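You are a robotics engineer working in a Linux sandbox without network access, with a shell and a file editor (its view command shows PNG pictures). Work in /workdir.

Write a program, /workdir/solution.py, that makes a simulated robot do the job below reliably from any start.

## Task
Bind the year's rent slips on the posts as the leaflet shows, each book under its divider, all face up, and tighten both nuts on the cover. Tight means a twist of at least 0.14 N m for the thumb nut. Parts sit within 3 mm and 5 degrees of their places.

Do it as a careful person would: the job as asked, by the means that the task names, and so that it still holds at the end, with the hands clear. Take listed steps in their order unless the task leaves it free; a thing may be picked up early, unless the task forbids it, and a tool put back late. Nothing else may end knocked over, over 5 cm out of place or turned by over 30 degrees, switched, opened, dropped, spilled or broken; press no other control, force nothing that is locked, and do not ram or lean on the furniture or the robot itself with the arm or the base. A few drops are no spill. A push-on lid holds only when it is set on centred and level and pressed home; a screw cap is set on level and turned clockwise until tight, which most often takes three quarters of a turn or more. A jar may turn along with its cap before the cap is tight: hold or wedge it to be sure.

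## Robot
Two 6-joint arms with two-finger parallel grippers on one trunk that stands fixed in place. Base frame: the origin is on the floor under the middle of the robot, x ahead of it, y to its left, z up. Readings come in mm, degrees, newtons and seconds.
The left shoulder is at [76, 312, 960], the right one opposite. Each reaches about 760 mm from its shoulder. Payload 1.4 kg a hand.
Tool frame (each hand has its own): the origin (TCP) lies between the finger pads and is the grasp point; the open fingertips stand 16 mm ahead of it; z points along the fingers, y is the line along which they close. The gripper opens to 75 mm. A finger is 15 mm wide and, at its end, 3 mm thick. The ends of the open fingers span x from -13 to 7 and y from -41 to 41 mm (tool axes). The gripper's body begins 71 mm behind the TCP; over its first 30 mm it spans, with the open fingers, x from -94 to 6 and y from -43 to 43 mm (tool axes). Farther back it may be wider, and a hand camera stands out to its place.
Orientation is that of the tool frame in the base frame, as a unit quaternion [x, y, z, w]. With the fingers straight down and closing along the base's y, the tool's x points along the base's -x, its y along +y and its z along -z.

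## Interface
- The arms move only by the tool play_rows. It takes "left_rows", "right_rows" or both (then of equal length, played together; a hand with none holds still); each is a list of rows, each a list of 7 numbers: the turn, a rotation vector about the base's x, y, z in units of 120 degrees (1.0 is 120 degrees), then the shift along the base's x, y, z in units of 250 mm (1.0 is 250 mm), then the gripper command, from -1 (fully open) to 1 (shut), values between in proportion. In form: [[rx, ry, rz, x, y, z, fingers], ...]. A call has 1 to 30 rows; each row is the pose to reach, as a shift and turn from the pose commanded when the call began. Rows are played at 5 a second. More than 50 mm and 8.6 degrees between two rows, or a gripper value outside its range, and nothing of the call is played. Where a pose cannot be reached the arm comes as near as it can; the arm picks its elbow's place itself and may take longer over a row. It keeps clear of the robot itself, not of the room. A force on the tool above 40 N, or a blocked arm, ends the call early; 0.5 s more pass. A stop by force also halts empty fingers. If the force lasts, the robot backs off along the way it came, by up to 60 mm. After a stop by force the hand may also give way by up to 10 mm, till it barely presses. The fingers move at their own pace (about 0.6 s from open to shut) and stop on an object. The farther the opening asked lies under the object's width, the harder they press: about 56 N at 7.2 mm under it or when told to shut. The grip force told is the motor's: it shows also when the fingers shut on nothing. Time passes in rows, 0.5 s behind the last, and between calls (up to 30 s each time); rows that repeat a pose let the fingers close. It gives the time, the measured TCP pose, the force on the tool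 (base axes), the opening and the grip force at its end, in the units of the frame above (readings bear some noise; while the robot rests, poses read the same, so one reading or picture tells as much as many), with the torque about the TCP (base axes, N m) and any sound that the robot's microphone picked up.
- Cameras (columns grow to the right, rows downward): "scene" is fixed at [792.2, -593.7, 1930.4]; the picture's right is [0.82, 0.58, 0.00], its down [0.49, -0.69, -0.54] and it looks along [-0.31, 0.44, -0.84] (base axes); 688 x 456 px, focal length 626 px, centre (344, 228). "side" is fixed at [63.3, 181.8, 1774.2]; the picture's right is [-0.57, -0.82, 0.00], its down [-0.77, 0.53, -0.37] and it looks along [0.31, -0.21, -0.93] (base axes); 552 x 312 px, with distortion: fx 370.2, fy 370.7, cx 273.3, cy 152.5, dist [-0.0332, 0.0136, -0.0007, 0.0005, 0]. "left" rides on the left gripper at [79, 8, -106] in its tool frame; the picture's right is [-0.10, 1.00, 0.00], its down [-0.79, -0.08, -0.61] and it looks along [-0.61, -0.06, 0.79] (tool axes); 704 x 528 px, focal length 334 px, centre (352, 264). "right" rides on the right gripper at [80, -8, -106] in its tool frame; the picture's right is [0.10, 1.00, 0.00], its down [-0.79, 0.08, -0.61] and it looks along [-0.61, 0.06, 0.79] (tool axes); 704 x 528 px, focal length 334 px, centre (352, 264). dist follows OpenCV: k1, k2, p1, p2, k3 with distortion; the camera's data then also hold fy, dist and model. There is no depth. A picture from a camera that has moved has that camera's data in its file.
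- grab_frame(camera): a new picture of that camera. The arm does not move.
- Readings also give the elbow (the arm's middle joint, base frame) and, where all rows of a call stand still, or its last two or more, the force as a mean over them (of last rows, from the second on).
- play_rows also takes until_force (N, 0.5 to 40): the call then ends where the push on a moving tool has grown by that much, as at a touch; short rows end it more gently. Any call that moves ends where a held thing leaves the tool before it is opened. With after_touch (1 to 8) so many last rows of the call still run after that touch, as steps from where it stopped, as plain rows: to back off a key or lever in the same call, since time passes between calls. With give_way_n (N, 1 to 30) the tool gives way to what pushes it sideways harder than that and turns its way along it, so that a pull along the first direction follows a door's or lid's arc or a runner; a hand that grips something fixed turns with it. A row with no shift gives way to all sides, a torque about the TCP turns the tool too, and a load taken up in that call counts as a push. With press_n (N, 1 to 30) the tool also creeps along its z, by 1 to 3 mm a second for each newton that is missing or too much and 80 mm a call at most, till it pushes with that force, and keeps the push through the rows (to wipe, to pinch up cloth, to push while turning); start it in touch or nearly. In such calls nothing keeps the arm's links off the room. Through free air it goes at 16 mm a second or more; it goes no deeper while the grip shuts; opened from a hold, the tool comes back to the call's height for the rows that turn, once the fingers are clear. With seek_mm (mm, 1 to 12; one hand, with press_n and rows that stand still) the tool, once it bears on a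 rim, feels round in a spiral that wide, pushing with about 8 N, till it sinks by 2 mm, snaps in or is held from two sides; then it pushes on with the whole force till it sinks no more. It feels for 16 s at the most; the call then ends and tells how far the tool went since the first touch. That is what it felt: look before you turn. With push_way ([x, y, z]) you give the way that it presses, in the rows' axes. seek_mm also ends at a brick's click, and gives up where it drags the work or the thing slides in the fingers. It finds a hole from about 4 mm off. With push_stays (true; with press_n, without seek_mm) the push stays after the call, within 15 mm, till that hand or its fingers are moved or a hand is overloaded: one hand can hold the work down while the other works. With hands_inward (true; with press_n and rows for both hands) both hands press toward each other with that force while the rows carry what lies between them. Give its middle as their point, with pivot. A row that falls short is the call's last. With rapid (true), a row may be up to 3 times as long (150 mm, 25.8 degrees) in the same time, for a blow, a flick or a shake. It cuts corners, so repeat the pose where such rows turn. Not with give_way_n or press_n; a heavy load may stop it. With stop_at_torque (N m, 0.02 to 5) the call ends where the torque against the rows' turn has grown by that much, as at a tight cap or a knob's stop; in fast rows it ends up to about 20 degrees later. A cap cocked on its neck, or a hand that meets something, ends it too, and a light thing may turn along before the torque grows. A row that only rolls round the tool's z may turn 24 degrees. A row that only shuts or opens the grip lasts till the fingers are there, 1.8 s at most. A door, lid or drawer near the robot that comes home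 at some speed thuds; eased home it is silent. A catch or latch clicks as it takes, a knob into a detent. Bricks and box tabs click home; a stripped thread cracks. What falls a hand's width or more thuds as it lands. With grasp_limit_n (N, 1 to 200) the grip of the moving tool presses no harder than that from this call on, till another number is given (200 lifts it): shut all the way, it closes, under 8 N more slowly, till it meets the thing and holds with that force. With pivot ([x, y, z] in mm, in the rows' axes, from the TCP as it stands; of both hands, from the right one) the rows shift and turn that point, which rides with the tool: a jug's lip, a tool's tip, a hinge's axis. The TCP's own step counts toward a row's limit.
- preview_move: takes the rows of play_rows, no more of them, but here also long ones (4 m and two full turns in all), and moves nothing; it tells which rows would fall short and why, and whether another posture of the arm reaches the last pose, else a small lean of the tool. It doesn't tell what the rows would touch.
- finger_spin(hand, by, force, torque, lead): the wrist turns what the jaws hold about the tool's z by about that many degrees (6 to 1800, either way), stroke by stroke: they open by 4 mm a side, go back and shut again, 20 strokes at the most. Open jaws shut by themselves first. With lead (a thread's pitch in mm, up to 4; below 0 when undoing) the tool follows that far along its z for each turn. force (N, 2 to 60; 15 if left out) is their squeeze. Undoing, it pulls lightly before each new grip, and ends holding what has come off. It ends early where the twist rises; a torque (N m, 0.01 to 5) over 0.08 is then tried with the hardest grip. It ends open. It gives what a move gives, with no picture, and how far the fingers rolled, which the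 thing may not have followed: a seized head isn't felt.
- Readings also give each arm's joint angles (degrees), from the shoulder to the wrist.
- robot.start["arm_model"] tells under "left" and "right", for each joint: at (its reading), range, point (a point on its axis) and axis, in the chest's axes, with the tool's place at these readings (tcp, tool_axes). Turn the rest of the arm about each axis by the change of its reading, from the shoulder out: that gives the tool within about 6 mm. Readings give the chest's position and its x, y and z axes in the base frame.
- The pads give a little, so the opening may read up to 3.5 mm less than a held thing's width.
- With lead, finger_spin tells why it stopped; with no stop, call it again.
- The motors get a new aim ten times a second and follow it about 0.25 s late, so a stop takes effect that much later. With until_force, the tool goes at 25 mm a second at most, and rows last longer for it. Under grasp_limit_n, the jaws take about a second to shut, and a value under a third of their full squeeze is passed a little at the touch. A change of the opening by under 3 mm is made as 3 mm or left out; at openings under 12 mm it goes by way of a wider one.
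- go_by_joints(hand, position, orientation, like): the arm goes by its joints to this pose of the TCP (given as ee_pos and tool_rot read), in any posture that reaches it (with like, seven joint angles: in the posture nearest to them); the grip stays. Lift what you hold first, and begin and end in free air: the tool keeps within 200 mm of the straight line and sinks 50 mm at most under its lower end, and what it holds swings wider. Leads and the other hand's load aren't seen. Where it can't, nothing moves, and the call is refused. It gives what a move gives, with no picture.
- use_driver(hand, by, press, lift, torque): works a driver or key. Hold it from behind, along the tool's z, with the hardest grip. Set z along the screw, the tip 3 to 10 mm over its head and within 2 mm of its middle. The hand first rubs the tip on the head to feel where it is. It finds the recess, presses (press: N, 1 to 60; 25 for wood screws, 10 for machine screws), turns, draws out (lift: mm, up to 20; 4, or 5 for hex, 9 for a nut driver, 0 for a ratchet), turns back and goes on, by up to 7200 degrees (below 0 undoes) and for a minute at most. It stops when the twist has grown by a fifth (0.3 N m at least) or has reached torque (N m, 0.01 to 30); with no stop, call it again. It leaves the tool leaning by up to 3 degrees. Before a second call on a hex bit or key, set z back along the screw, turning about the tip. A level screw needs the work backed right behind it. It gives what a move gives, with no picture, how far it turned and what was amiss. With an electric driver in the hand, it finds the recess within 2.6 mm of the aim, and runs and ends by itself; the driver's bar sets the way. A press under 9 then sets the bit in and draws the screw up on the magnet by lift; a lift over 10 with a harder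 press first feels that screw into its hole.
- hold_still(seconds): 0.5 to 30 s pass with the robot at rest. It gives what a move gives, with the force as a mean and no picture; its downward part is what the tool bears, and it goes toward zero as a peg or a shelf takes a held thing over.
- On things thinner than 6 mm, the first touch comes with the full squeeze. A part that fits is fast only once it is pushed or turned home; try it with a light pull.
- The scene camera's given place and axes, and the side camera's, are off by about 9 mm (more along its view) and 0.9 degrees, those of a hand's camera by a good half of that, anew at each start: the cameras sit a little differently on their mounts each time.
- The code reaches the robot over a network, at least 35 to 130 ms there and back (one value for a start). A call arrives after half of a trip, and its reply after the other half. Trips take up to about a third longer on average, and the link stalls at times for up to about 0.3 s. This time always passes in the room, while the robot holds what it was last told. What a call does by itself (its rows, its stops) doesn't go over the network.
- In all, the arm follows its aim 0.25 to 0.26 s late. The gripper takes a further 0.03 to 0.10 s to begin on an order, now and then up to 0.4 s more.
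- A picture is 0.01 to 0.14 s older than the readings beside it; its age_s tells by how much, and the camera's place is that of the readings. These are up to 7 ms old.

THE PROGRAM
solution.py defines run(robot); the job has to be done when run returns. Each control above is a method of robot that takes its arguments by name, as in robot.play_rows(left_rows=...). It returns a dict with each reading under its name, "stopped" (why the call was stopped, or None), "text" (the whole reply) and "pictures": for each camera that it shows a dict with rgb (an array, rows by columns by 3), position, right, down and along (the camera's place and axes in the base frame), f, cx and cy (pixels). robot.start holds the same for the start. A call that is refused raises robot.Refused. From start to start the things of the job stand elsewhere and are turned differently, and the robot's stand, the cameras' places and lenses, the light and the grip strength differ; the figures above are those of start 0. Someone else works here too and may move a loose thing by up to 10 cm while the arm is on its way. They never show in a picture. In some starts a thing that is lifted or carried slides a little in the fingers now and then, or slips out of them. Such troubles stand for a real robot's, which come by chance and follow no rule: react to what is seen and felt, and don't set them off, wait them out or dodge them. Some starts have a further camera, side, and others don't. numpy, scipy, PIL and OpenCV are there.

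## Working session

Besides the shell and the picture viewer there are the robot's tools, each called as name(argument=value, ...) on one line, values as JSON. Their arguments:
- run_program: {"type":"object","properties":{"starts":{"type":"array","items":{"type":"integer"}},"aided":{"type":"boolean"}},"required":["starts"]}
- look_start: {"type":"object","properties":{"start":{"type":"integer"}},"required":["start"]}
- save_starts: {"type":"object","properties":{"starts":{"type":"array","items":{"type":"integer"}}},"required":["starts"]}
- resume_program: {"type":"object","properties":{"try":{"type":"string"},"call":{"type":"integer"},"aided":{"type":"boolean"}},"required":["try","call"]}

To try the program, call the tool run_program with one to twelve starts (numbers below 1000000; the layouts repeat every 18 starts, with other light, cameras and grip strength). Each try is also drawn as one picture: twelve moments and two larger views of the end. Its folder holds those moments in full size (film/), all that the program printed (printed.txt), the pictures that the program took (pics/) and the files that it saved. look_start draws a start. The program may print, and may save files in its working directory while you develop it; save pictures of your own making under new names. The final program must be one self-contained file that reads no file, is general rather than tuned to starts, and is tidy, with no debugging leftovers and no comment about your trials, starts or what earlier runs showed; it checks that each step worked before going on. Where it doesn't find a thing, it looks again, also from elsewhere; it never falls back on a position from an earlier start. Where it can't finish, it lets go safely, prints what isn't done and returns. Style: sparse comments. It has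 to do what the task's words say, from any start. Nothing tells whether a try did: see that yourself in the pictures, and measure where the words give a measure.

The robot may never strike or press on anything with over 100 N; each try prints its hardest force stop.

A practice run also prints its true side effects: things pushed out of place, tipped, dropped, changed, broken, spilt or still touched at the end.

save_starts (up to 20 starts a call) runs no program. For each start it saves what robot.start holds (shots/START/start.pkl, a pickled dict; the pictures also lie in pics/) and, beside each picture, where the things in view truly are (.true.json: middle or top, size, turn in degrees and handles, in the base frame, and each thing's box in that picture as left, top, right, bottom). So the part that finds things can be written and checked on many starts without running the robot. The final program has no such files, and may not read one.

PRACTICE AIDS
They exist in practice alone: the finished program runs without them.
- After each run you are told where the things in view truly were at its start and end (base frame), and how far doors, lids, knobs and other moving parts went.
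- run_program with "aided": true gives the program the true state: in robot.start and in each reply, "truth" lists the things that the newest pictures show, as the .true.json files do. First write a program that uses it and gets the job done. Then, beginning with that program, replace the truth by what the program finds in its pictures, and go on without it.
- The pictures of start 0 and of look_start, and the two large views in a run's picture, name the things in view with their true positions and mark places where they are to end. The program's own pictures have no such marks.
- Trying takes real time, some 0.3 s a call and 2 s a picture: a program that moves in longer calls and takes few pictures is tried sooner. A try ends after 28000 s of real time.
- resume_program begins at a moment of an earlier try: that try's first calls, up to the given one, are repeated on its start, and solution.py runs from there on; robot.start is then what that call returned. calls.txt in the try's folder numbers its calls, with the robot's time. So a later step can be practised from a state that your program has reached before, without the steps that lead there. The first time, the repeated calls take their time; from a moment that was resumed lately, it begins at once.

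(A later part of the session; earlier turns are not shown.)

```bash
cd /workdir && sed -n 1185,1530p solution.py
```

```text
# --- Taking and placing ---

def tips_at(point, R):
    """The tool's pose that has the fingertips centred over a point and their lowest corner at its height."""
    tips = TIPS @ R.T
    return Pose(point - np.r_[tips[:, :2].mean(0), tips[:, 2].min()], R)


def opening_for(thing, grasp):
    """The fingers open wider where they close across a plate at a slant."""
    return OPEN if isinstance(thing, Plate) and abs(grasp.R[1, 1]) > .1 else thing.opening


def squared(thing, grasp):
    """A grasp as it is once the fingers have turned the thing square to their pads."""
    across = grasp.R[:, 1]
    square = unit(across * ([1, 0, 0] if isinstance(thing, Plate) else [1, 1, 0]))
    axis = np.cross(across, square)
    turned = grasp.turned(angle(across, square) * axis / max(norm(axis), 1e-9), grasp(TIPS.mean(0)))
    return turned.shifted(-square * (turned.p @ square))


def lift_to_clear(desk, thing, pose, most):
    """By how much a grasp must be raised for the fingers to stay off other things; None if by more than most."""
    P = pose(np.concatenate([gripper_points(gap) for gap in (thing.opening + 4, thing.width)]))
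    return next((h for h in np.arange(0, most + .1, 1.5) if not desk.blocked(P + h * UP, thing)), None)


def strain(hand, *poses):
    """A cost that grows near the arm's full stretch, where it moves less exactly, and near grasps that failed."""
    if any(hand.slack(p) < 3 for p in poses):
        return np.inf
    cost = 100 / min(hand.arm.inverse(p)[1] for p in poses)
    for failed in hand.failed:
        far, turn = failed.gap(poses[0])
        cost += (far < 35) * (12 * (turn < 18) + 8 * (angle(failed.R[2], poses[0].R[2]) < 6))
    return cost


def pick(desk, hand, thing, grasp):
    """Takes a thing with the tool at grasp in its frame; gives False if it lies otherwise than planned."""
    planned = thing.pose
    desk.use(hand)
    hand.opening = OPEN
    hand.travel(hand.within_reach((planned @ grasp).shifted(70 * UP)), CLEAR)
    for height in (22, 0):
        fit = desk.observe(hand, [thing])
        if fit and fit.denies(thing) or height and not (fit and fit.support(thing)[1] > .55):
            hand.failed.append(planned @ grasp)
            thing.pose = None
            raise Mishap(f'the {thing.name} does not show where it was')
        far, turn = planned.gap(thing.pose)
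        if far > 14 or turn > 8 or hand.slack(thing.pose @ grasp) < 0:
            hand.rise(CLEAR)
            return False
        hand.opening = opening_for(thing, grasp)
        hand.glide(hand.within_reach((thing.pose @ grasp).shifted(height * UP), 1), step=12 if height else 5)
    near_floor = lift_to_clear(desk, thing, (thing.pose @ grasp).shifted(-1.5 * UP), 0) is None
    trim = -1.5 * near_floor * UP
    for attempt in range(5):
        lag = hand.pose.p - (thing.pose @ grasp).p
        fit = desk.observe(hand, [thing])
        if fit and fit.denies(thing):
            hand.failed.append(thing.pose @ grasp)
            thing.pose = None
            raise Mishap(f'the {thing.name} moved under the fingers')
        goal = thing.pose @ grasp
        off = hand.pose.p - goal.p
        across = (off * [1, 1, 0]) @ goal.R[:, :2]
        centred, blocked = (np.abs(across) < thing.leeway + .4 * attempt).all(), off[2] > 5
        if centred and -3.5 < off[2] < 2 - .5 * near_floor + min(attempt, 2):
            break
        if attempt == 4 or attempt and centred and blocked:
            hand.failed.append(goal)
            raise Mishap(f'the fingers did not get round the {thing.name}')
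        trim = np.clip(trim - .7 * lag * [1, 1, not blocked], -6, 6)
        hand.glide(hand.pose.shifted(14 * UP), goal.shifted(trim + 12 * UP), goal.shifted(trim), step=5)
    if not hand.holds(thing, thing.squeeze):
        thing.pose = None
        hand.failed.append(goal)
        raise Mishap(f'the grip on the {thing.name} failed')
    for rest in desk.rests:
        if thing in desk.plates and rest.give > 3 and norm(rest.pose.p[:2] - thing.pose.p[:2]) < 15:
            rest.pose.p[:2], rest.give = thing.pose.p[:2], 1.
    hand.load, hand.held = thing, squared(thing, thing.pose.inv @ hand.pose).inv
    lifted = hand.pose.shifted((25 + max(BOARD_Z - thing.pose(thing.corners)[:, 2].min(), 0)) * UP)
    over = desk.board.pose(np.clip(desk.board.pose.inv(thing.pose.p), [-125, -290, -99], [125, 290, 99]))
    hand.glide(hand.within_reach(lifted), hand.within_reach(lifted.shifted(over - thing.pose.p)), step=8)
    desk.observe(hand)
    return True


def put_down(desk, hand, spot):
    """Lays the load down at a pose."""
    thing = hand.load
    hand.travel(hand.within_reach((spot @ hand.held.inv).shifted(25 * UP)), CLEAR)
    desk.observe(hand)
    low = spot.shifted((lift_to_clear(desk, thing, spot @ hand.held.inv, 9) or 0) * UP)
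    hand.glide(hand.within_reach(low @ hand.held.inv, 1), step=5)
    desk.observe(hand)
    hand.glide(hand.within_reach((low @ hand.held.inv).shifted(-UP), 1), step=3)
    thing.pose, thing.give, thing.ways = hand.pose @ hand.held, 6., thing.askew
    thing.pose.p[2] = spot.p[2]
    hand.release()
    hand.rise(CLEAR)


class Descent:
    """Lowers a load along one line, always in the same way, so that what a look finds can be corrected.

    Heights are those of the load over the pose entry, at which its holes just meet the tips of the posts.
    """

    def __init__(self, desk, hand, entry, holes):
        self.desk, self.hand, self.entry, self.holes = desk, hand, entry, holes
        hand.travel(hand.within_reach(entry.shifted(28 * UP) @ hand.held.inv), CLEAR)
        desk.observe(hand)
        if hand.slack(entry @ hand.held.inv) < 0:
            raise Mishap(f'the {hand.load.name} sits badly in the hand')
        self.line = hand.chain.forward(hand.joints(entry @ hand.held.inv))
        self.lead = FRICTION * np.where(self.q(-5) > self.q(5) - .02, 1, -1)
        self.z = (entry.inv @ hand.pose @ hand.held).p[2]
        self.off, self.miss, self.seen = None, None, False

    def q(self, z):
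        return self.hand.chain.inverse(self.line.shifted(z * UP))[0]

    def approach(self, z):
        """Comes down to height z anew; tells whether the way was free."""
        back = self.q(20) - self.lead - .6 * np.sign(self.lead)
        way = [self.q(h) + self.lead for h in np.r_[19, np.linspace(15, z, 6)]]
        start, self.z = self.q(max(self.z, 16)), z
        self.hand.run([start, back, back, self.q(21), *way])
        return not self.hand.reply['stopped']

    def to(self, z, step=2.):
        """Goes on to height z; tells how far the hand stays above its aim."""
        lead = self.lead if z < self.z else self.lead * [1, -1, -1, -1, 1, 1]
        self.hand.run([self.q(h) + lead for h in np.linspace(self.z, z, int(abs(z - self.z) / step) + 2)[1:]])
        self.z = z
        return self.hand.read.p[2] - self.line.p[2] - z

    def look(self):
        """How far the load's holes are from the entry."""
        self.seen = self.desk.observe(self.hand) is not None
        self.off = self.entry.inv @ self.hand.pose @ self.hand.held
        self.miss = self.off(self.holes) - self.holes
        return self.miss

    def rub(self, strokes):
        """Feels for the holes while the load bears on the posts, and goes a little deeper once it sinks."""
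        hand, miss = self.hand, self.entry.R @ self.miss.mean(0)
        sank = hand.rub(hand.pose.shifted(-miss), bearing(-miss), strokes)
        off = hand.read.p - self.line.p
        self.z = off[2]
        if sank:
            self.line = self.line.shifted(off * [1, 1, 0])
            self.to(self.z - 3)
            self.look()

    def enter(self, sink):
        """Gets the holes over the posts by sink millimetres; after a miss it tries the likeliest spot that is left."""
        spots = grid(-3.5, 3.5, -3.5, 3.5, .25)[:, :2]

        def near(point, spread):
            return np.exp(-((spots - point) ** 2).sum(1) / (2 * spread ** 2))

        belief, toward, first = near(0, .9) + .1 * near(0, 2.), np.zeros(2), self.line
        for attempt in range(20):
            far, turned = first.gap(self.line)
            if far > 30 or turned > 15 or not self.approach(5):
                break
            miss = self.look()
            if not self.seen:
                continue
            turn = self.entry.R @ rotvec(self.off.R)
            centre = (self.hand.read @ self.hand.held)(self.holes.mean(0)) - self.z * UP
            if np.linalg.norm(miss[:, :2] - toward, axis=1).max() < 1. + .02 * attempt:
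                self.to(self.z - miss[:, 2].max() - 7)
                if self.look()[:, 2].max() > -sink:
                    self.rub(5)
                if self.miss[:, 2].max() < -sink:
                    return
                belief *= 1 - .75 * near(miss[:, :2].mean(0), .8)
                toward = spots[belief.argmax()]
                self.to(10, 4)
            shift = (miss.mean(0) - [*toward, 5]) * [1, 1, .6]
            gain = .7 if attempt else 1.
            self.line = self.line.turned(-gain * turn, centre).shifted(-gain * self.entry.R @ shift)
        raise Mishap(f'the {self.hand.load.name} did not go on')


# --- Books, dividers and cover ---

DEPTH = {'book': 13., 'divider': 9.5, 'cover': 11.}


def plate_grasps(plate, rough):
    """Grasps across a plate's width, in its frame, easiest first; rough ones trade a firm seat for reach."""
    leans, skews = ((0, 3, 6, 9), range(-25, 26, 5)) if rough else ((0, 3), (0,))
    grasps = []
    for lean, skew, pitch, along in itertools.product(leans, skews, range(-40, 21, 5), (0, -14, 14)):
        effort = 5 * lean + 1.5 * abs(skew) + .4 * abs(pitch + 5) + 2.5 * max(-20 - pitch, 0) + .3 * abs(along)
        grasps += [(effort, lean, flip + skew, pitch, along) for flip in (90, -90)]
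    for effort, lean, yaw, pitch, along in sorted(grasps):
        yield effort, lean, tips_at([0, along, -DEPTH[plate.kind]], rot([0, -lean, 0]) @ facing(yaw, pitch))


def choose_grasp(desk, plate, start, goal, rough=False):
    """The cost, hand and grasp that take a plate most easily from start to goal."""
    best = np.inf, None, None
    for effort, lean, grasp in plate_grasps(plate, rough):
        if effort > best[0]:
            break
        pose, holds = start @ grasp, [squared(plate, grasp)] + [grasp] * (not rough)
        for hand in desk.hands:
            cost = effort + 3 * (hand is not desk.working) + 1.5 * strain(hand, pose, pose.shifted(25 * UP))
            if cost < best[0]:
                ends = [(goal @ g).shifted(h * UP) for g in holds for h in ((0, 25) if rough else (-50, 25))]
                cost += (1.5 if rough else 7) * strain(hand, *ends)
            if cost < best[0]:
                lift = lift_to_clear(desk, plate, pose, DEPTH[plate.kind] - 1.9 - .45 * lean)
                cost += np.inf if lift is None else .5 * lift + 3 * max(lift + 7 - DEPTH[plate.kind], 0)
                if cost < best[0]:
                    best = cost, hand, grasp.shifted(lift * UP)
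    return best


def plate_spots(desk, plate):
    """Places to lay a plate for a while: free rests and, for a book, the bare board beside the binder."""
    beds = [r.pose for r in desk.free_rests]
    if plate.kind == 'book' and len(beds) < 3:
        beds += [desk.binder.pose @ Pose([-8, y, -BASE_THICK], rz(turn)) for y in (-120, 120) for turn in (90, -90)]
    return [bed.shifted(plate.thick * UP) for bed in beds if not desk.blocked(bed(grid(-34, 34, -66, 66)) + UP, plate)]


def entry_pose(desk, thing):
    return desk.binder.pose @ Pose([0, 0, POST_HEIGHT + thing.thick])


def plan_plate(desk, plate):
    """The hand and grasp for a plate, and where to lay it first if the posts cannot be reached with that grasp."""
    entry = entry_pose(desk, plate)
    best = *choose_grasp(desk, plate, plate.pose, entry), None
    if best[0] > 50:
        onward = [(choose_grasp(desk, plate, spot, entry)[0], spot) for spot in plate_spots(desk, plate)]
        for later, spot in sorted(onward, key=first_item):
            if later + 40 < best[0]:
                cost, hand, grasp = choose_grasp(desk, plate, plate.pose, spot, True)
                best = min(best, (40 + later + .3 * cost, hand, grasp, spot), key=first_item)
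    if best[1] is None:
        plate.pose = None
        raise Mishap(f'no grasp on the {plate.name} was found')
    return best[1:]


def seat_pose(desk, plate):
    return desk.binder.pose @ Pose([0, 0, sum(p.thick for p in desk.stack) + plate.thick])


def thread_plate(desk, hand, plate):
    """Threads the held plate on the posts, lowers it and lets it drop the last bit."""
    way = Descent(desk, hand, entry_pose(desk, plate), HOLES)
    way.enter(1.5)
    seat = seat_pose(desk, plate)
    tips = hand.held.inv(np.concatenate([TIPS + [0, side * HALF[0], 0] for side in (-1, 1)]))[:, 2].min()
    stop = seat.p[2] - way.entry.p[2] + max(-tips - plate.thick, 0) + 1.5
    for _ in range(10):
        goal, lag = way.z - way.miss[:, 2].mean() + stop, 0
        while way.z > goal and lag < 4.5:
            lag = way.to(max(way.z - 12, goal), 2.5)
        if way.look()[:, 2].max() < stop + 4:
            break
        way.rub(12)
    hand.release()
    plate.pose = seat
    hand.rise(CLEAR + 10)


def threaded(desk, plate):
    holes = desk.binder.pose.inv(plate.pose(HOLES)) - HOLES
    return np.abs(holes[:, :2]).max() < 4 and holes[:, 2].max() < POST_HEIGHT + plate.thick


def press_home(desk, plate):
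    """Rubs a plate that has caught on the posts with the shut fingers."""
    options = []
    for hand, x, yaw, pitch in itertools.product(desk.hands, (16, 4, -6), (90, -90), range(-35, 11, 5)):
        pose = tips_at(plate.pose([x, 0, 0]), desk.binder.pose.R @ facing(yaw, pitch))
        if not desk.blocked(pose(gripper_points(8)) - 3 * UP, plate, *desk.stack):
            cost = abs(x - 16) + .4 * abs(pitch + 5) + 10 * (hand is not desk.working)
            options.append((cost + 3 * strain(hand, pose, pose.shifted(15 * UP)), hand, pose))
    cost, hand, pose = min(options, key=first_item, default=[np.inf] * 3)
    if cost == np.inf:
        plate.pose = None
        raise Mishap(f'the {plate.name} cannot be pressed down')
    desk.use(hand)
    hand.opening = 2.
    hand.travel(pose.shifted(15 * UP), CLEAR)
    desk.observe(hand)
    hand.glide(pose.shifted(-4 * UP), step=4)
    hand.rub(pose, 70 * plate.pressed, 8)
    plate.pressed += 1
    hand.opening = OPEN
    hand.rise(CLEAR + 10)


def seated(desk, plate):
    """Checks that the plate lies flat on top of the stack, and adds it to the stack if so."""
    seat = seat_pose(desk, plate)
    plate.pose, plate.give, plate.ways = seat, 1., plate.askew
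    desk.stack.append(plate)
    fit = desk.observe(desk.working, [plate])
    off = seat.inv @ plate.pose
    high = off(HOLES)[:, 2]
    caught = POST_SHOULDER - sum(p.thick for p in desk.stack[:-1])
    allowed = np.clip(caught / 2, 1.7, 4.5) + .4 * plate.pressed
    if not fit or fit.support(plate)[1] < .6:
        plate.pose = None
    elif threaded(desk, plate) and max(high.max(), 1.2 * np.ptp(high)) < allowed:
        plate.pose, plate.ways = Pose([*plate.pose.p[:2], seat.p[2]], rz(plate.pose.yaw)), FLAT
        return True
    desk.stack.pop()
    return False


def stack_plate(desk, plate):
    """One attempt to get a plate on the stack, or a step nearer to it."""
    if plate.pose is None:
        desk.locate(plate)
    if threaded(desk, plate):
        press_home(desk, plate)
        return seated(desk, plate)
    hand, grasp, spot = plan_plate(desk, plate)
    if not pick(desk, hand, plate, grasp):
        return False
    if spot is not None:
        put_down(desk, hand, spot)
        return False
    thread_plate(desk, hand, plate)
    return seated(desk, plate)


# --- Nuts ---

TIGHT = .36
```

```bash
cd /workdir && sed -n 1530,1845p solution.py
```

```text
TIGHT = .36
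SLIDES_ON = 4.5
ON_POST = np.array([.1, .1, .3, 0, 0, 0])


def nut_grasp(pose, yaw, pitch, depth=3.5):
    """The tool's pose with the fingertips past the middle of a nut's disc; slanting ones use their low corner."""
    ahead = np.interp(pitch, (-35, -15, 10, 30), (3.5, 0, 0, -4.5))
    return tips_at(pose(Nut.middle) + rz(yaw) @ [ahead, 0, -depth], facing(yaw, pitch))


def stroke(hand, top, pitch):
    """The first and last yaw of the longest clockwise turn that a hand can make round a nut."""
    best, run = [], []
    for yaw in hand.heading(top.p) + np.arange(120, -121, -6):
        pose = nut_grasp(top, yaw, pitch)
        fits = hand.slack(pose) > 7 and hand.slack(pose.shifted(12 * UP)) > 5
        run = run + [yaw] if fits else []
        best = max(best, run, key=len)
    return (best[0], best[-1]) if best else (0., 0.)


def turner(desk, top):
    """The hand and pitch that turn a nut at this place best."""
    def worth(option):
        first, last = stroke(option[0], top, option[1])
        return min(first - last, 200) - 2.5 * abs(option[1] + 15) + 10 * (option[0] is desk.working)
    return max(((hand, pitch) for hand in desk.hands for pitch in range(-15, -36, -5)), key=worth)


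def resting(nut, point, R):
    """The pose of a nut that is turned by R and touches a level surface, its middle over a point of it."""
    return Pose(point - np.r_[(R @ nut.middle)[:2], (nut.corners @ R[2]).min()], R)


def settled(desk, nut, tilt):
    """Where on its line of sight a nut lies if it is tilted like that."""
    eye, middle = desk.working.camera.p, nut.pose(nut.middle)
    floor = BOARD_Z if (np.abs(desk.board.pose.inv(middle)[:2]) < [160, 330]).all() else TABLE_Z
    R = rz(bearing(nut.pose.R[:, 2])) @ rot([0, tilt, 0])
    height = resting(nut, floor * UP, R)(nut.middle)[2]
    if middle[2] < height + 5 or not desk.blocked(np.array([[*middle[:2], floor + 1]]), nut):
        middle = eye + (middle - eye) * (height - eye[2]) / (middle[2] - eye[2])
    return Pose(middle - R @ nut.middle, R)


def find_nut(desk, nut):
    """Looks at a nut from close by; with nothing to lean on, it lies flat or stands on its rim."""
    desk.locate(nut)
    tilt = nut.pose.tilt
    corners = settled(desk, nut, tilt)(nut.corners)
    around = grid(-14, 14, -14, 14) + [*corners[:, :2].mean(0), corners[:, 2].min() + 3]
    if abs(tilt - 90) > 80 or not desk.blocked(around, nut):
        tilt = 90 * round(tilt / 90)
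    nut.pose, nut.ways = settled(desk, nut, tilt), FLAT if tilt % 180 else nut.level


def nut_spots(desk, nut):
    """Free points on the half of the board that is nearer to the robot."""
    spots = desk.board.pose([(x, y, 0) for x in (-108, -54, 0) for y in (157, -157, 79, -79, 235, -235)])
    return [s for s in spots if not desk.blocked(s + grid(-24, 24, -24, 24) + UP, nut)]


def nut_takes(desk, nut, hand, pitch):
    """The costs, yaws and poses of the tool with which a hand can take a nut at a pitch."""
    axis = nut.pose.R[:, 2]
    depth = np.interp(axis[2], (-1, 0, 1), (3.5, 9.8, 6.5))
    if abs(axis[2]) > .99:
        tries = [(yaw, 0) for yaw in range(-180, 180, 10)]
    else:
        tries = [(bearing(axis) + turn, aside) for turn in (0, 180, -15, 15, 165, 195) for aside in (0, 5.5, -5.5)]
    for yaw, aside in tries:
        pose = nut_grasp(nut.pose, yaw, pitch, depth).shifted(rz(bearing(axis)) @ [aside, 0, 0])
        cost = 1.5 * strain(hand, pose, pose.shifted(25 * UP)) + 40 * abs(axis @ pose.R[:, 1]) + 2 * abs(aside)
        lift = lift_to_clear(desk, nut, pose, depth - 2) if cost < np.inf else None
        if lift is not None:
            pose = pose.shifted(lift * UP)
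            tight = sum(lift_to_clear(desk, nut, pose.shifted([x, y, 0]), 0) is None for x in (-4, 4) for y in (-4, 4))
            unseen = sum(desk.screened(nut, pose(hand.mount.p) + h * UP) for h in (0, 70))
            yield cost + 6 * tight + 25 * lift / depth + 15 * unseen, yaw, pose


def plan_nut(desk, nut, entry):
    """The cost, hand and grasp that take an upright nut to a post, and the nut's pose there."""
    best = np.inf, None, None, None
    for hand in desk.hands:
        ahead = hand.heading(entry.p)
        for pitch in sorted(range(-40, 11, 5), key=lambda p: abs(p + 12)):
            ends = {yaw: nut_grasp(entry, yaw, pitch) for yaw in ahead + np.arange(-90, 91, 15)}
            end, end_yaw = min((7 * strain(hand, pose, pose.shifted(25 * UP)) + abs(yaw - ahead) / 13, yaw)
                               for yaw, pose in ends.items())
            effort = end + .6 * abs(pitch + 12) + 1.5 * max(-25 - pitch, 0) + 5 * (hand is not desk.working)
            for cost, yaw, pose in nut_takes(desk, nut, hand, pitch) if effort < best[0] else ():
                cost += effort + abs(wrap(yaw - end_yaw)) / 30
                if cost < best[0]:
                    best = cost, hand, nut.pose.inv @ pose, Pose(entry.p, rz(end_yaw - yaw) @ nut.pose.R)
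    return best


def tumble_cost(tilt):
    """A nut that is let go at a tilt falls upright, or comes to stand on its rim, or stays on its head."""
    return .3 * tilt if tilt < 50 else 100 + 3 * abs(tilt - 90) if tilt < 110 else 220 + .5 * (180 - tilt)


def nut_drop(desk, nut, hand, pitch):
    """The cost, the point and the tool's orientation with which a hand best lets a nut go at a pitch."""
    options = []
    for spot in nut_spots(desk, nut):
        for yaw in range(-120, 121, 30) if norm(spot - nut.pose.p) > 30 else ():
            pose = tips_at(spot + 3 * UP, facing(yaw, pitch))
            cost = 3 * strain(hand, pose, pose.shifted(25 * UP)) + abs(yaw) / 10 + norm(spot - desk.binder.pose.p) / 20
            options.append((cost, spot, pose))
    for cost, spot, pose in sorted(options, key=first_item):
        if cost < np.inf and lift_to_clear(desk, nut, pose.shifted(-2 * UP), 0) is not None:
            return cost, spot, pose.R
    return np.inf, None, None


def shift_nut(desk, nut):
    """Moves a nut to a handy place, and on the way tips it as far toward upright as the wrist allows."""
    best, pitches = (np.inf,), range(-50, 31, 8)
    for hand in desk.hands:
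        takes = [(cost + .1 * abs(pitch) + 1.5 * max(-10 - pitch, 0), pose) for pitch in pitches[3:]
                 for cost, _, pose in nut_takes(desk, nut, hand, pitch)]
        for pitch in pitches if takes else ():
            tool = facing(0, pitch)
            cost, pose = min(((cost + tumble_cost(angle(tool @ pose.R.T @ nut.pose.R[:, 2], UP)), pose)
                              for cost, pose in takes), key=first_item)
            if cost < best[0]:
                drop, spot, R = nut_drop(desk, nut, hand, pitch)
                best = min(best, (cost + drop + .1 * abs(pitch + 10), hand, pose, spot, R), key=first_item)
    if best[0] == np.inf:
        raise Mishap('no grasp on a nut was found')
    _, hand, pose, spot, R = best
    if pick(desk, hand, nut, nut.pose.inv @ pose):
        put_down(desk, hand, resting(nut, spot, R @ hand.held.R))


def set_nut(desk, nut, hole):
    """One attempt to get a nut on a post, or a step nearer to it."""
    entry = entry_pose(desk, nut) @ Pose(hole)
    find_nut(desk, nut)
    off = nut.pose(nut.middle) - entry(nut.middle)
    if norm(off[:2]) < 8:
        lowest = seat_pose(desk, nut).p[2] - entry.p[2]
        nut.pose, nut.give, nut.ways = entry.shifted(np.clip(off[2], lowest, -SLIDES_ON) * UP), 3., ON_POST
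        return True
    cost, hand, grasp, goal = plan_nut(desk, nut, entry) if nut.pose.tilt < 1 else [np.inf] * 4
    if cost > 100:
        shift_nut(desk, nut)
        return False
    if not pick(desk, hand, nut, grasp):
        return False
    way = Descent(desk, hand, goal, np.zeros((1, 3)))
    way.enter(2.5)
    hand.release()
    nut.pose, nut.give, nut.ways = entry.shifted(-SLIDES_ON * UP), 1., ON_POST
    hand.glide(hand.pose.shifted(18 * UP), step=8)
    return True


class Wrench:
    """Turns a nut on its post, stroke by stroke."""

    def __init__(self, desk, nut):
        self.desk, self.nut = desk, nut
        self.hand, self.pitch = turner(desk, nut.pose)
        self.first, self.last = stroke(self.hand, nut.pose, self.pitch)
        self.yaw, self.trim = self.first - 24, np.zeros(3)
        if self.first - self.last < 40:
            raise Unfinished('a post is out of reach')
        arrived = desk.working is self.hand and norm(self.hand.pose.p - nut.pose.p) < 40
        desk.use(self.hand)
        self.hand.opening = nut.opening
        self.hand.travel(self.pose(self.yaw, 14), nut.pose.p[2] + 18 if arrived else CLEAR + 10)
        desk.observe(self.hand)

    def pose(self, yaw, height=0.):
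        return nut_grasp(self.nut.pose, yaw, self.pitch).shifted(self.trim + height * UP)

    @property
    def gap(self):
        """How far the nut still is from the cover."""
        return self.nut.pose.p[2] - self.nut.thick - self.desk.stack[-1].pose.p[2]

    def take(self, squeeze):
        """Swings back with open fingers and grips the nut anew."""
        hand, nut = self.hand, self.nut
        for attempt in range(6):
            yaws = np.linspace(self.yaw, self.first - 8, int((self.first - self.yaw) / 20) + 2)
            poses = [self.pose(yaw, 9) for yaw in yaws] + [self.pose(self.first - 1.2 * h, h) for h in (5, 3, 1.5, 0)]
            hand.follow([hand.joints(p) for p in poses], rapid=True)
            before = hand.pose.p
            self.desk.observe(hand, [nut])
            goal = nut_grasp(nut.pose, self.first, self.pitch)
            off = hand.pose.p - goal.p
            across = (off * [1, 1, 0]) @ goal.R[:, :2]
            self.trim = np.clip(self.trim - .7 * (before - goal.p), -8, 8)
            self.yaw = self.first - 24
            if (np.abs(across) < [2.5, 2 + .3 * attempt]).all() and abs(off[2]) < 2.5:
                self.yaw, self.start = self.first, hand.pose.shifted(-across[1] * goal.R[:, 1])
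                if hand.holds(nut, squeeze):
                    return
                break
        raise Mishap('the fingers did not get hold of a nut on its post')

    def turn(self, to, step, **options):
        """Turns on to a yaw; gives the twist that is then felt."""
        yaws = np.linspace(self.yaw, to, int((self.yaw - to) / step) + 2)[1:]
        poses = [self.start.turned([0, 0, yaw - self.first], self.nut.pose.p).shifted((yaw - self.first) / 360 * UP)
                 for yaw in yaws]
        self.hand.follow([self.hand.joints(p) for p in poses], **options)
        self.yaw = self.first + wrap((self.hand.pose @ self.start.inv).yaw + 150) - 150
        return self.hand.reply[self.hand.name + '_torque'][2]

    def run_down(self):
        """One light stroke; tells whether it met resistance."""
        self.take(26)
        self.turn(self.last, 12, rapid=True, stop_at_torque=.15)
        stopped = self.hand.reply['stopped']
        self.hand.grip(self.nut.opening)
        self.nut.pose = self.nut.pose.shifted(-min((self.first - self.yaw) / 360, max(self.gap, 0)) * UP)
        return bool(stopped)

    def snug(self):
        """Turns in small steps with a hard grip; tells whether the twist showed the nut to be tight."""
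        self.take(45)
        twists = [0.]
        while min(twists[-2:]) < TIGHT and self.yaw > max(self.last, self.first - 70) + 6 and self.hand.gap > 15:
            twists.append(self.turn(self.yaw - 6, 3))
        self.hand.grip(self.nut.opening)
        return min(twists[-2:]) >= TIGHT and self.gap < 1.5


def tighten(desk, nut):
    wrench = Wrench(desk, nut)
    for _ in range(int(8 * 360 / (wrench.first - wrench.last)) + 3):
        if wrench.run_down() and wrench.gap < 2 and wrench.snug():
            nut.tight = True
            return wrench.hand.rise(CLEAR + 10)
    raise Mishap('a nut did not come tight')


# --- The job ---

def free_hands(desk):
    """Lays down what a hand still holds, and takes the hand up."""
    hand = desk.working
    if hand is None:
        return
    load = hand.load
    if load is not None and hand.gap > load.width - 12:
        if load in desk.plates:
            spots = plate_spots(desk, load)
        else:
            spots = [resting(load, s, (hand.pose @ hand.held).R) for s in nut_spots(desk, load)]
        spot = min(spots, key=lambda s: strain(hand, s @ hand.held.inv) + norm(s.p - hand.pose.p) / 100, default=None)
        if spot is not None:
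            try:
                return put_down(desk, hand, spot)
            except Mishap:
                pass
    if hand.load is not None:
        hand.load.pose = None
        hand.release()
    elif hand.opening == 0:
        hand.grip(min(hand.gap + 15, OPEN))
    hand.rise(CLEAR + 10)


def persist(desk, step, *args):
    """Repeats a step until it reports success."""
    mishaps = []
    for _ in range(20):
        try:
            if step(desk, *args):
                return
        except (Mishap, desk.robot.Refused) as mishap:
            mishaps.append(str(mishap))
            if mishaps.count(mishaps[-1]) > 6:
                raise
            print(f'Trying again: {mishap}.')
            free_hands(desk)
    raise Unfinished('a step kept failing')


def fasten(desk, nut, hole):
    """One attempt to get a nut tight on a post, or a step nearer to it."""
    if not (nut.tight or set_nut(desk, nut, hole)):
        return False
    nut.tight = False
    tighten(desk, nut)
    return True


def run(robot):
    desk = Desk(robot)
    try:
        desk.survey()
        for plate in desk.plates:
            persist(desk, stack_plate, plate)
        # the second nut presses the stack together, so both are gone over twice
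        for nut, hole in 2 * list(zip(desk.nuts, HOLES)):
            persist(desk, fasten, nut, hole)
    except Exception as why:
        left = [f'stacking the {plate.name}' for plate in desk.plates if plate not in desk.stack]
        left += [f'tightening the {side} nut' for side, nut in zip(('right', 'left'), desk.nuts) if not nut.tight]
        print(f'Stopped: {why}. Not done: {", ".join(left)}.')
        with contextlib.suppress(robot.Refused):
            free_hands(desk)
    if desk.working is not None:
        with contextlib.suppress(robot.Refused):
            desk.park(desk.working)
```

run_program(starts=[123,124,126,127,143,131])

```text
start 123: the program ran to its end; ended at 793 s after 494 calls; force stops 0; side effects: none; picture: runs/050_start123/film.png
truly, at the start (base frame, mm): yellow slip book middle [537.0, 75.0, 757.0], turned -88.0 degrees; yellow divider middle [321.0, -400.0, 754.0], turned -91.0 degrees; green slip book middle [321.0, -81.0, 757.0], turned -92.0 degrees; green divider middle [537.0, -400.0, 754.0], turned -88.0 degrees; blue slip book middle [321.0, -239.0, 757.0], turned -89.0 degrees; blue divider middle [429.0, 70.0, 754.0], turned -92.0 degrees; red slip book middle [429.0, -395.0, 757.0], turned -91.0 degrees; red divider middle [321.0, 70.0, 754.0], turned -89.0 degrees; binder cover middle [541.0, -90.0, 755.0], turned -90.0 degrees; thumb nut middle [535.0, -302.0, 751.0], turned -49.0 degrees; thumb nut middle [443.0, -266.0, 751.0], turned -19.0 degrees; post binder middle [437.0, -160.0, 777.0], turned -90.0 degrees; binder work board middle [429.0, -160.0, 741.0], turned -90.0 degrees
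truly, at the end (base frame, mm): yellow slip book middle [436.0, -161.0, 755.0], turned -90.0 degrees; yellow divider middle [437.0, -165.0, 760.0], turned -91.0 degrees; green slip book middle [437.0, -161.0, 766.0], turned -91.0 degrees; green divider middle [436.0, -166.0, 771.0], turned -91.0 degrees; blue slip book middle [437.0, -160.0, 777.0], turned -91.0 degrees; blue divider middle [437.0, -165.0, 782.0], turned -91.0 degrees; red slip book middle [437.0, -160.0, 788.0], turned -91.0 degrees; red divider middle [437.0, -165.0, 793.0], turned -91.0 degrees; binder cover middle [437.0, -161.0, 797.0], turned -91.0 degrees; thumb nut middle [453.0, -200.0, 806.0], turned -79.0 degrees; thumb nut middle [453.0, -120.0, 806.0], turned -120.0 degrees; post binder middle [437.0, -160.0, 777.0], turned -90.0 degrees; binder work board middle [429.0, -160.0, 741.0], turned -90.0 degrees

start 124: the program ran to its end; ended at 791 s after 481 calls; force stops 0; side effects: none; picture: runs/050_start124/film.png
truly, at the start (base frame, mm): yellow slip book middle [537.0, 175.0, 757.0], turned -88.0 degrees; yellow divider middle [321.0, -300.0, 754.0], turned -91.0 degrees; green slip book middle [321.0, 19.0, 757.0], turned -92.0 degrees; green divider middle [537.0, -300.0, 754.0], turned -88.0 degrees; blue slip book middle [321.0, -139.0, 757.0], turned -89.0 degrees; blue divider middle [429.0, 170.0, 754.0], turned -92.0 degrees; red slip book middle [429.0, -295.0, 757.0], turned -91.0 degrees; red divider middle [321.0, 170.0, 754.0], turned -89.0 degrees; binder cover middle [541.0, 10.0, 755.0], turned -90.0 degrees; thumb nut middle [403.0, -197.0, 751.0], turned 51.0 degrees; thumb nut middle [492.0, -188.0, 751.0], turned -144.0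 degrees; post binder middle [437.0, -60.0, 777.0], turned -90.0 degrees; binder work board middle [429.0, -60.0, 741.0], turned -90.0 degrees; rent binder leaflet middle [733.0, 5.0, 863.0], turned -90.0 degrees
truly, at the end (base frame, mm): yellow slip book middle [437.0, -59.0, 755.0], turned -91.0 degrees; yellow divider middle [437.0, -65.0, 760.0], turned -91.0 degrees; green slip book middle [437.0, -60.0, 766.0], turned -90.0 degrees; green divider middle [437.0, -65.0, 771.0], turned -90.0 degrees; blue slip book middle [437.0, -60.0, 777.0], turned -91.0 degrees; blue divider middle [437.0, -64.0, 782.0], turned -91.0 degrees; red slip book middle [437.0, -60.0, 788.0], turned -91.0 degrees; red divider middle [438.0, -64.0, 793.0], turned -90.0 degrees; binder cover middle [437.0, -60.0, 797.0], turned -90.0 degrees; thumb nut middle [453.0, -20.0, 806.0], turned 19.0 degrees; thumb nut middle [453.0, -100.0, 806.0], turned -168.0 degrees

start 126: the program ran to its end; ended at 799 s after 489 calls; force stops 0; side effects: none; picture: runs/050_start126/film.png
truly, at the start (base frame, mm): yellow slip book middle [537.0, 275.0, 757.0], turned -88.0 degrees; yellow divider middle [321.0, -200.0, 754.0], turned -91.0 degrees; green slip book middle [321.0, 119.0, 757.0], turned -92.0 degrees; green divider middle [537.0, -200.0, 754.0], turned -88.0 degrees; blue slip book middle [321.0, -39.0, 757.0], turned -89.0 degrees; blue divider middle [429.0, 270.0, 754.0], turned -92.0 degrees; red slip book middle [429.0, -195.0, 757.0], turned -91.0 degrees; red divider middle [321.0, 270.0, 754.0], turned -89.0 degrees; binder cover middle [541.0, 110.0, 755.0], turned -90.0 degrees; thumb nut middle [571.0, -93.0, 751.0], turned -5.0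 degrees; thumb nut middle [391.0, -60.0, 751.0], turned 53.0 degrees; post binder middle [437.0, 40.0, 777.0], turned -90.0 degrees; binder work board middle [429.0, 40.0, 741.0], turned -90.0 degrees
truly, at the end (base frame, mm): yellow slip book middle [437.0, 40.0, 755.0], turned -91.0 degrees; yellow divider middle [437.0, 35.0, 760.0], turned -91.0 degrees; green slip book middle [437.0, 40.0, 766.0], turned -91.0 degrees; green divider middle [436.0, 35.0, 771.0], turned -91.0 degrees; blue slip book middle [437.0, 40.0, 777.0], turned -91.0 degrees; blue divider middle [437.0, 35.0, 782.0], turned -91.0 degrees; red slip book middle [437.0, 40.0, 788.0], turned -91.0 degrees; red divider middle [437.0, 35.0, 793.0], turned -91.0 degrees; binder cover middle [437.0, 40.0, 797.0], turned -90.0 degrees; thumb nut middle [453.0, 0.0, 806.0], turned -27.0 degrees; thumb nut middle [453.0, 80.0, 806.0], turned 38.0 degrees

start 127: the program ran to its end; ended at 1693 s after 1072 calls; force stops 0; side effects: none; picture: runs/050_start127/film.png
truly, at the start (base frame, mm): yellow slip book middle [637.0, 275.0, 757.0], turned -88.0 degrees; yellow divider middle [421.0, -200.0, 754.0], turned -91.0 degrees; green slip book middle [421.0, 119.0, 757.0], turned -92.0 degrees; green divider middle [637.0, -200.0, 754.0], turned -88.0 degrees; blue slip book middle [421.0, -39.0, 757.0], turned -89.0 degrees; blue divider middle [529.0, 270.0, 754.0], turned -92.0 degrees; red slip book middle [529.0, -195.0, 757.0], turned -91.0 degrees; red divider middle [421.0, 270.0, 754.0], turned -89.0 degrees; binder cover middle [641.0, 110.0, 755.0], turned -90.0 degrees; thumb nut middle [593.0, -102.0, 751.0], turned -32.0 degrees; thumb nut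 middle [508.0, -100.0, 751.0], turned -92.0 degrees; post binder middle [537.0, 40.0, 777.0], turned -90.0 degrees; binder work board middle [529.0, 40.0, 741.0], turned -90.0 degrees
truly, at the end (base frame, mm): yellow slip book middle [537.0, 40.0, 755.0], turned -90.0 degrees; yellow divider middle [537.0, 34.0, 760.0], turned -90.0 degrees; green slip book middle [537.0, 39.0, 766.0], turned -90.0 degrees; green divider middle [524.0, 64.0, 771.0], turned -78.0 degrees; blue slip book middle [537.0, 39.0, 777.0], turned -90.0 degrees; blue divider middle [537.0, 35.0, 782.0], turned -90.0 degrees; red slip book middle [538.0, 40.0, 788.0], turned -90.0 degrees; red divider middle [537.0, 35.0, 793.0], turned -90.0 degrees; binder cover middle [538.0, 40.0, 797.0], turned -90.0 degrees; thumb nut middle [554.0, 79.0, 806.0], turned -60.0 degrees; thumb nut middle [553.0, -1.0, 806.0], turned -175.0 degrees
Trying again: the green divider did not go on.

start 143: the program ran to its end; ended at 788 s after 462 calls; force stops 0; side effects: none; picture: runs/050_start143/film.png
truly, at the start (base frame, mm): yellow slip book middle [537.0, 275.0, 757.0], turned -88.0 degrees; yellow divider middle [321.0, -200.0, 754.0], turned -91.0 degrees; green slip book middle [321.0, 119.0, 757.0], turned -92.0 degrees; green divider middle [537.0, -200.0, 754.0], turned -88.0 degrees; blue slip book middle [321.0, -39.0, 757.0], turned -89.0 degrees; blue divider middle [429.0, 270.0, 754.0], turned -92.0 degrees; red slip book middle [429.0, -195.0, 757.0], turned -91.0 degrees; red divider middle [321.0, 270.0, 754.0], turned -89.0 degrees; binder cover middle [541.0, 110.0, 755.0], turned -90.0 degrees; thumb nut middle [259.0, -97.0, 740.0], turned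 -154.0 degrees; thumb nut middle [541.0, -97.0, 751.0], turned -56.0 degrees; post binder middle [437.0, 40.0, 777.0], turned -90.0 degrees; binder work board middle [429.0, 40.0, 741.0], turned -90.0 degrees
truly, at the end (base frame, mm): yellow slip book middle [437.0, 40.0, 755.0], turned -90.0 degrees; yellow divider middle [437.0, 36.0, 760.0], turned -90.0 degrees; green slip book middle [437.0, 41.0, 766.0], turned -90.0 degrees; green divider middle [437.0, 35.0, 771.0], turned -90.0 degrees; blue slip book middle [438.0, 40.0, 777.0], turned -91.0 degrees; blue divider middle [437.0, 36.0, 782.0], turned -90.0 degrees; red slip book middle [437.0, 40.0, 788.0], turned -90.0 degrees; red divider middle [437.0, 36.0, 793.0], turned -90.0 degrees; binder cover middle [437.0, 41.0, 797.0], turned -90.0 degrees; thumb nut middle [453.0, 80.0, 806.0], turned -4.0 degrees; thumb nut middle [453.0, 0.0, 806.0], turned -90.0 degrees
Trying again: the nut does not show where it was.

start 131: the program ran to its end; ended at 897 s after 559 calls; force stops 0; side effects: none; picture: runs/050_start131/film.png
truly, at the start (base frame, mm): yellow slip book middle [537.0, 175.0, 757.0], turned -88.0 degrees; yellow divider middle [321.0, -300.0, 754.0], turned -91.0 degrees; green slip book middle [321.0, 19.0, 757.0], turned -92.0 degrees; green divider middle [537.0, -300.0, 754.0], turned -88.0 degrees; blue slip book middle [321.0, -139.0, 757.0], turned -89.0 degrees; blue divider middle [429.0, 170.0, 754.0], turned -92.0 degrees; red slip book middle [429.0, -295.0, 757.0], turned -91.0 degrees; red divider middle [321.0, 170.0, 754.0], turned -89.0 degrees; binder cover middle [541.0, 10.0, 755.0], turned -90.0 degrees; thumb nut middle [242.0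, -62.0, 736.0], turned -90.0 degrees; thumb nut middle [455.0, -156.0, 751.0], turned -86.0 degrees; post binder middle [437.0, -60.0, 777.0], turned -90.0 degrees; binder work board middle [429.0, -60.0, 741.0], turned -90.0 degrees
truly, at the end (base frame, mm): yellow slip book middle [437.0, -60.0, 755.0], turned -90.0 degrees; yellow divider middle [437.0, -66.0, 760.0], turned -91.0 degrees; green slip book middle [437.0, -61.0, 766.0], turned -90.0 degrees; green divider middle [438.0, -66.0, 771.0], turned -90.0 degrees; blue slip book middle [437.0, -61.0, 777.0], turned -91.0 degrees; blue divider middle [437.0, -65.0, 782.0], turned -91.0 degrees; red slip book middle [437.0, -61.0, 788.0], turned -90.0 degrees; red divider middle [437.0, -65.0, 793.0], turned -90.0 degrees; binder cover middle [437.0, -60.0, 797.0], turned -90.0 degrees; thumb nut middle [453.0, -21.0, 806.0], turned -12.0 degrees; thumb nut middle [453.0, -101.0, 806.0], turned -175.0 degrees
```

View /workdir/runs/050_start127/film.png

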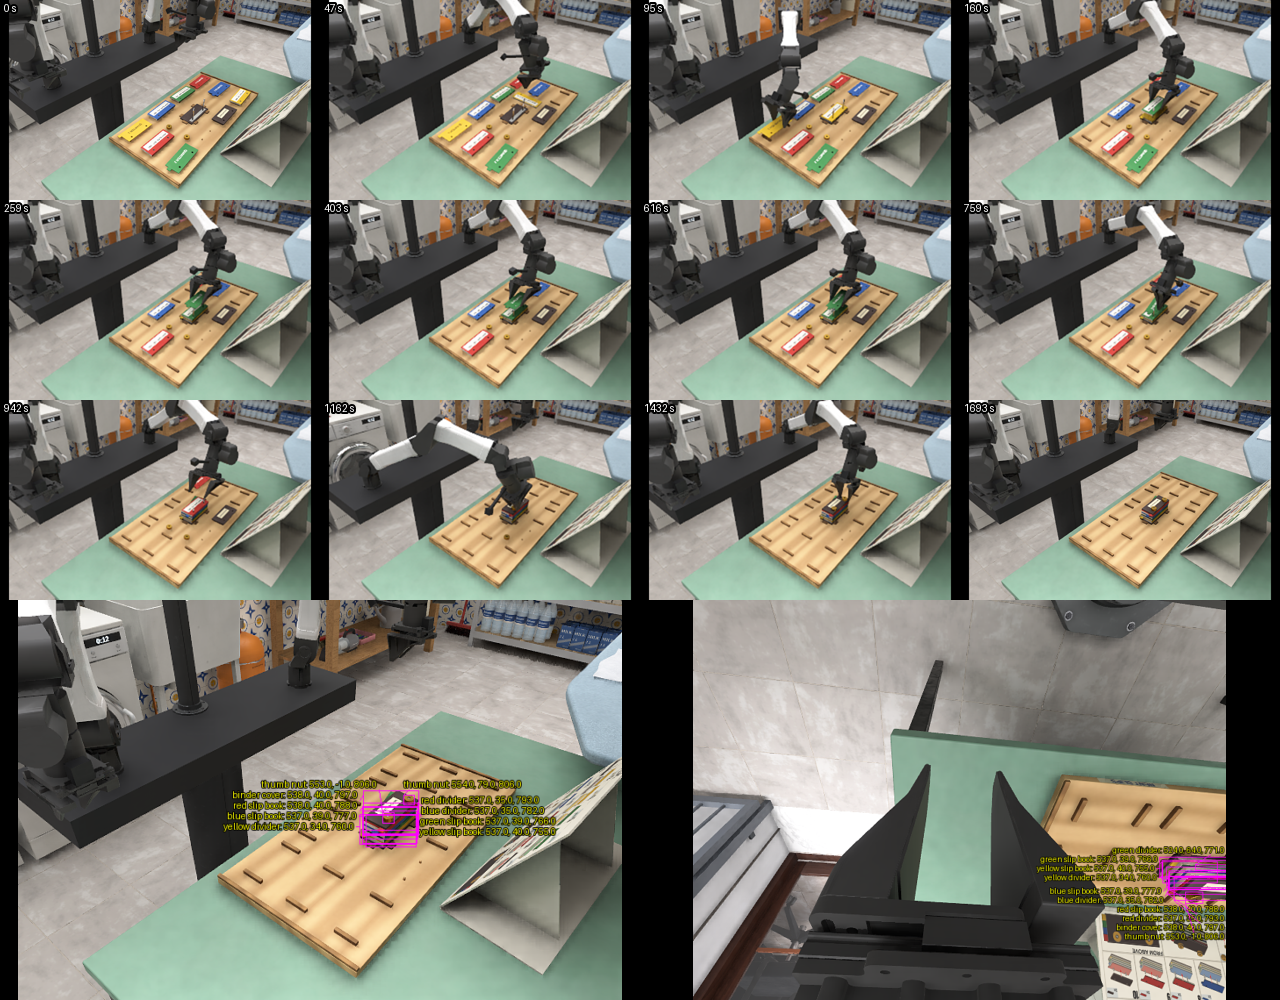

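```bash
cd /workdir && ls runs/050_start127 && ls runs/050_start127/pics | wc -l && cat runs/050_start127/printed.txt | cut -c1-300 && sed -n 1,12p runs/050_start127/calls.txt | cut -c1-250 && cat dev/dm.py dev/dbg.py dev/build.py
```

```text
calls.txt
film
film.png
pics
printed.txt
solution.py
556
Trying again: the green divider did not go on.
1 2.6 s play_rows
2 4.1 s play_rows
3 4.2 s grab_frame
4 9.3 s play_rows
5 9.5 s grab_frame
6 11.0 s grab_frame
7 15.5 s play_rows
8 19.6 s play_rows
9 19.7 s grab_frame
10 21.4 s grab_frame
11 25.2 s play_rows
12 25.4 s grab_frame
import sys,glob; sys.path.insert(0,'/workdir/dev')
from mont import mont
run=sorted(glob.glob('/workdir/runs/%s*'%sys.argv[1]))[0]
a=sys.argv+[None]*3
mont([f'{run}/d{int(n):03d}.jpg' for n in a[2].split(',')],'/workdir/pics/a.png',int(a[3] or 2),float(a[4] or 1),a[5] and [int(x) for x in a[5].split(',')])
import pickle,sys,io,glob,re
np.set_printoptions(precision=1,suppress=True,linewidth=200,sign=' ')
CALLS=[0]; SEEN={}; RESUME=None; TRUTH=[None]
def pr(p): return '%s%s'%(p.p,rotvec(p.R))
class Proxy:
    def __init__(self,robot):
        self._r=robot; self.start=robot.start; self.Refused=robot.Refused
        if RESUME: self.start=pickle.load(open('/workdir/shots/%s/start.pkl'%glob.glob('/workdir/runs/%s*'%RESUME[0])[0].split('start')[-1],'rb'))
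    def __getattr__(self,n):
        f=getattr(self._r,n)
        def g(**k):
            CALLS[0]+=1; r=f(**k); SEEN['t']=r.get('time',SEEN.get('t'))
            if r.get('stopped'): log('STOP',r['stopped'][:60])
            if r.get('truth'): TRUTH[0]=r['truth']
            t=r['text']; i=t.find('sound')
            if i>=0: log('SOUND',t[i:i+60].split('\n')[0])
            x=[l for l in t.split('\n') if l.strip() and not re.match(r'(stops so far|time|left_|right_|chest|camera|age_s|(left|right) joints allow)',l)]
            if x and n!='grab_frame': log('TEXT',' '.join(x)[:260])
            return r
        return g
class _P(pickle.Pickler):
    def persistent_id(self,o):
        if isinstance(o,Proxy): return 'robot'
        if isinstance(o,(View,Fit)): return 'none'
        if isinstance(o,type) and globals().get(o.__name__) is o and o.__module__==__name__: return 'class:'+o.__name__
def save(obj,name):
    with open(name+'.pkl','wb') as f: _P(f).dump((CALLS[0],obj))
def restore(robot,run,name):
    class U(pickle.Unpickler):
        def persistent_load(self,i): return robot if i=='robot' else None if i=='none' else globals()[i[6:]]
    CALLS[0],obj=U(open(glob.glob('/workdir/runs/%s*/%s.pkl'%(run,name))[0],'rb')).load()
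    return obj
def trace(tag,x):
    if tag=='robot': SEEN['robot']=Proxy(x); return SEEN['robot']
    if tag=='desk' and RESUME:
        d=restore(SEEN['robot'],*RESUME)
        for new,old in zip([x,*x.hands],[d,*d.hands]):
            for k,v in vars(new).items(): vars(old).setdefault(k,v)
        for new,old in zip([x.binder,x.board,*x.plates,*x.nuts],[d.binder,d.board,*d.plates,*d.nuts]): old.body=new.body; old.close_up=getattr(new,'close_up',None)
        for h in d.hands: h.gain=None if h.gain is None else np.float32(h.gain)
        for r in d.rests: r.body=rest_body()
        SEEN['done']=[n for n in d.nuts if n.pose is not None and n.pose.p[2]>790 and len(d.stack)==9 and 'at' in RESUME[1]]; return d
    if tag=='save': save(x,'at%03d'%CALLS[0]); log('SAVED t=%.0f'%SEEN.get('t',0))
    SEEN[tag]=x; return x
def snap(view,fits):
    im=np.clip(view.img,0,255).astype('u1')[...,::-1].copy()
    im[view.hidden>0]=(im[view.hidden>0]*.85+np.array([25,0,0])).astype('u1')
    for f in fits:
      if f is not None and len(f.points):
        for (u,v),g in zip(view.pixel(f.cam.inv(f.points)),f.good): cv2.circle(im,(int(u*8),int(v*8)),6,(255,255,0) if g else (255,0,255),-1,cv2.LINE_AA,3)
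    cv2.imwrite('d%03d.jpg'%CALLS[0],im)
_observe=Desk.observe
def observe(self,hand,*a,**k):
    SEEN['inhand']=None
    r=_observe(self,hand,*a,**k); f,g=SEEN['fit'],SEEN['inhand']; snap(hand.view,(f,g)); save(self,'state%03d'%CALLS[0])
    log('  see n=%d sh=%.2f err=%s'%(f.count,f.share,str(hand.error)+('' if r else ' FAIL')),'' if g is None else 'held %.2f %s'%(g.share,pr(hand.held)))
    return r
Desk.observe=observe
def log(*a):
    with open('log.txt','a') as f: print(CALLS[0],*['%.2f'%x if isinstance(x,float) else '(%d %.2f)'%x if isinstance(x,tuple) else x for x in a],file=f)
_persist=persist
def persist(desk,step,thing,*a):
    if thing in desk.stack: return
    if thing in SEEN.get('done',[]): SEEN['done'].remove(thing); return
    return _persist(desk,step,thing,*a)
_survey=Desk.survey
Desk.survey=lambda self: self.binder.pose is None and _survey(self)
Nut.tight=False; Plate.pressed=0
import sys,re
args=sys.argv[1:]; final='final' in args
resume=[a for a in args if ':' in a]; extra=[a for a in args if ':' not in a and a!='final']
out=[]
HEAD=dict(kin='--- The arms ---',vis='--- Fitting edges to pictures ---',parts='--- The parts ---',hand='--- Moving a hand ---',desk='--- Keeping track of the table ---',carry='--- Taking and placing ---',plates='--- Books, dividers and cover ---',nuts='--- Nuts ---',job='--- The job ---')
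for m in 'geo kin vis parts hand desk carry plates nuts job'.split()+([] if final else ['dbg'])+extra:
    s=open(f'/workdir/dev/{m}.py').read()
    s=re.sub(r'^from (geo|vis|kin|kit|parts|desk|job|nuts|plates|hand|carry) import \*\n','',s,flags=re.M)
    out.append(('# %s\n\n'%HEAD[m] if m in HEAD else '')+s.strip('\n')+'\n')
s='\n\n'.join(out)
if final: s=re.sub(r'^ *(\w+ = )?(log|trace)\(.*\n','',s,flags=re.M)
if resume: s=s.replace('RESUME=None','RESUME=%r'%(resume[0].split(':'),))
open('/workdir/solution.py','w').write(s)
```

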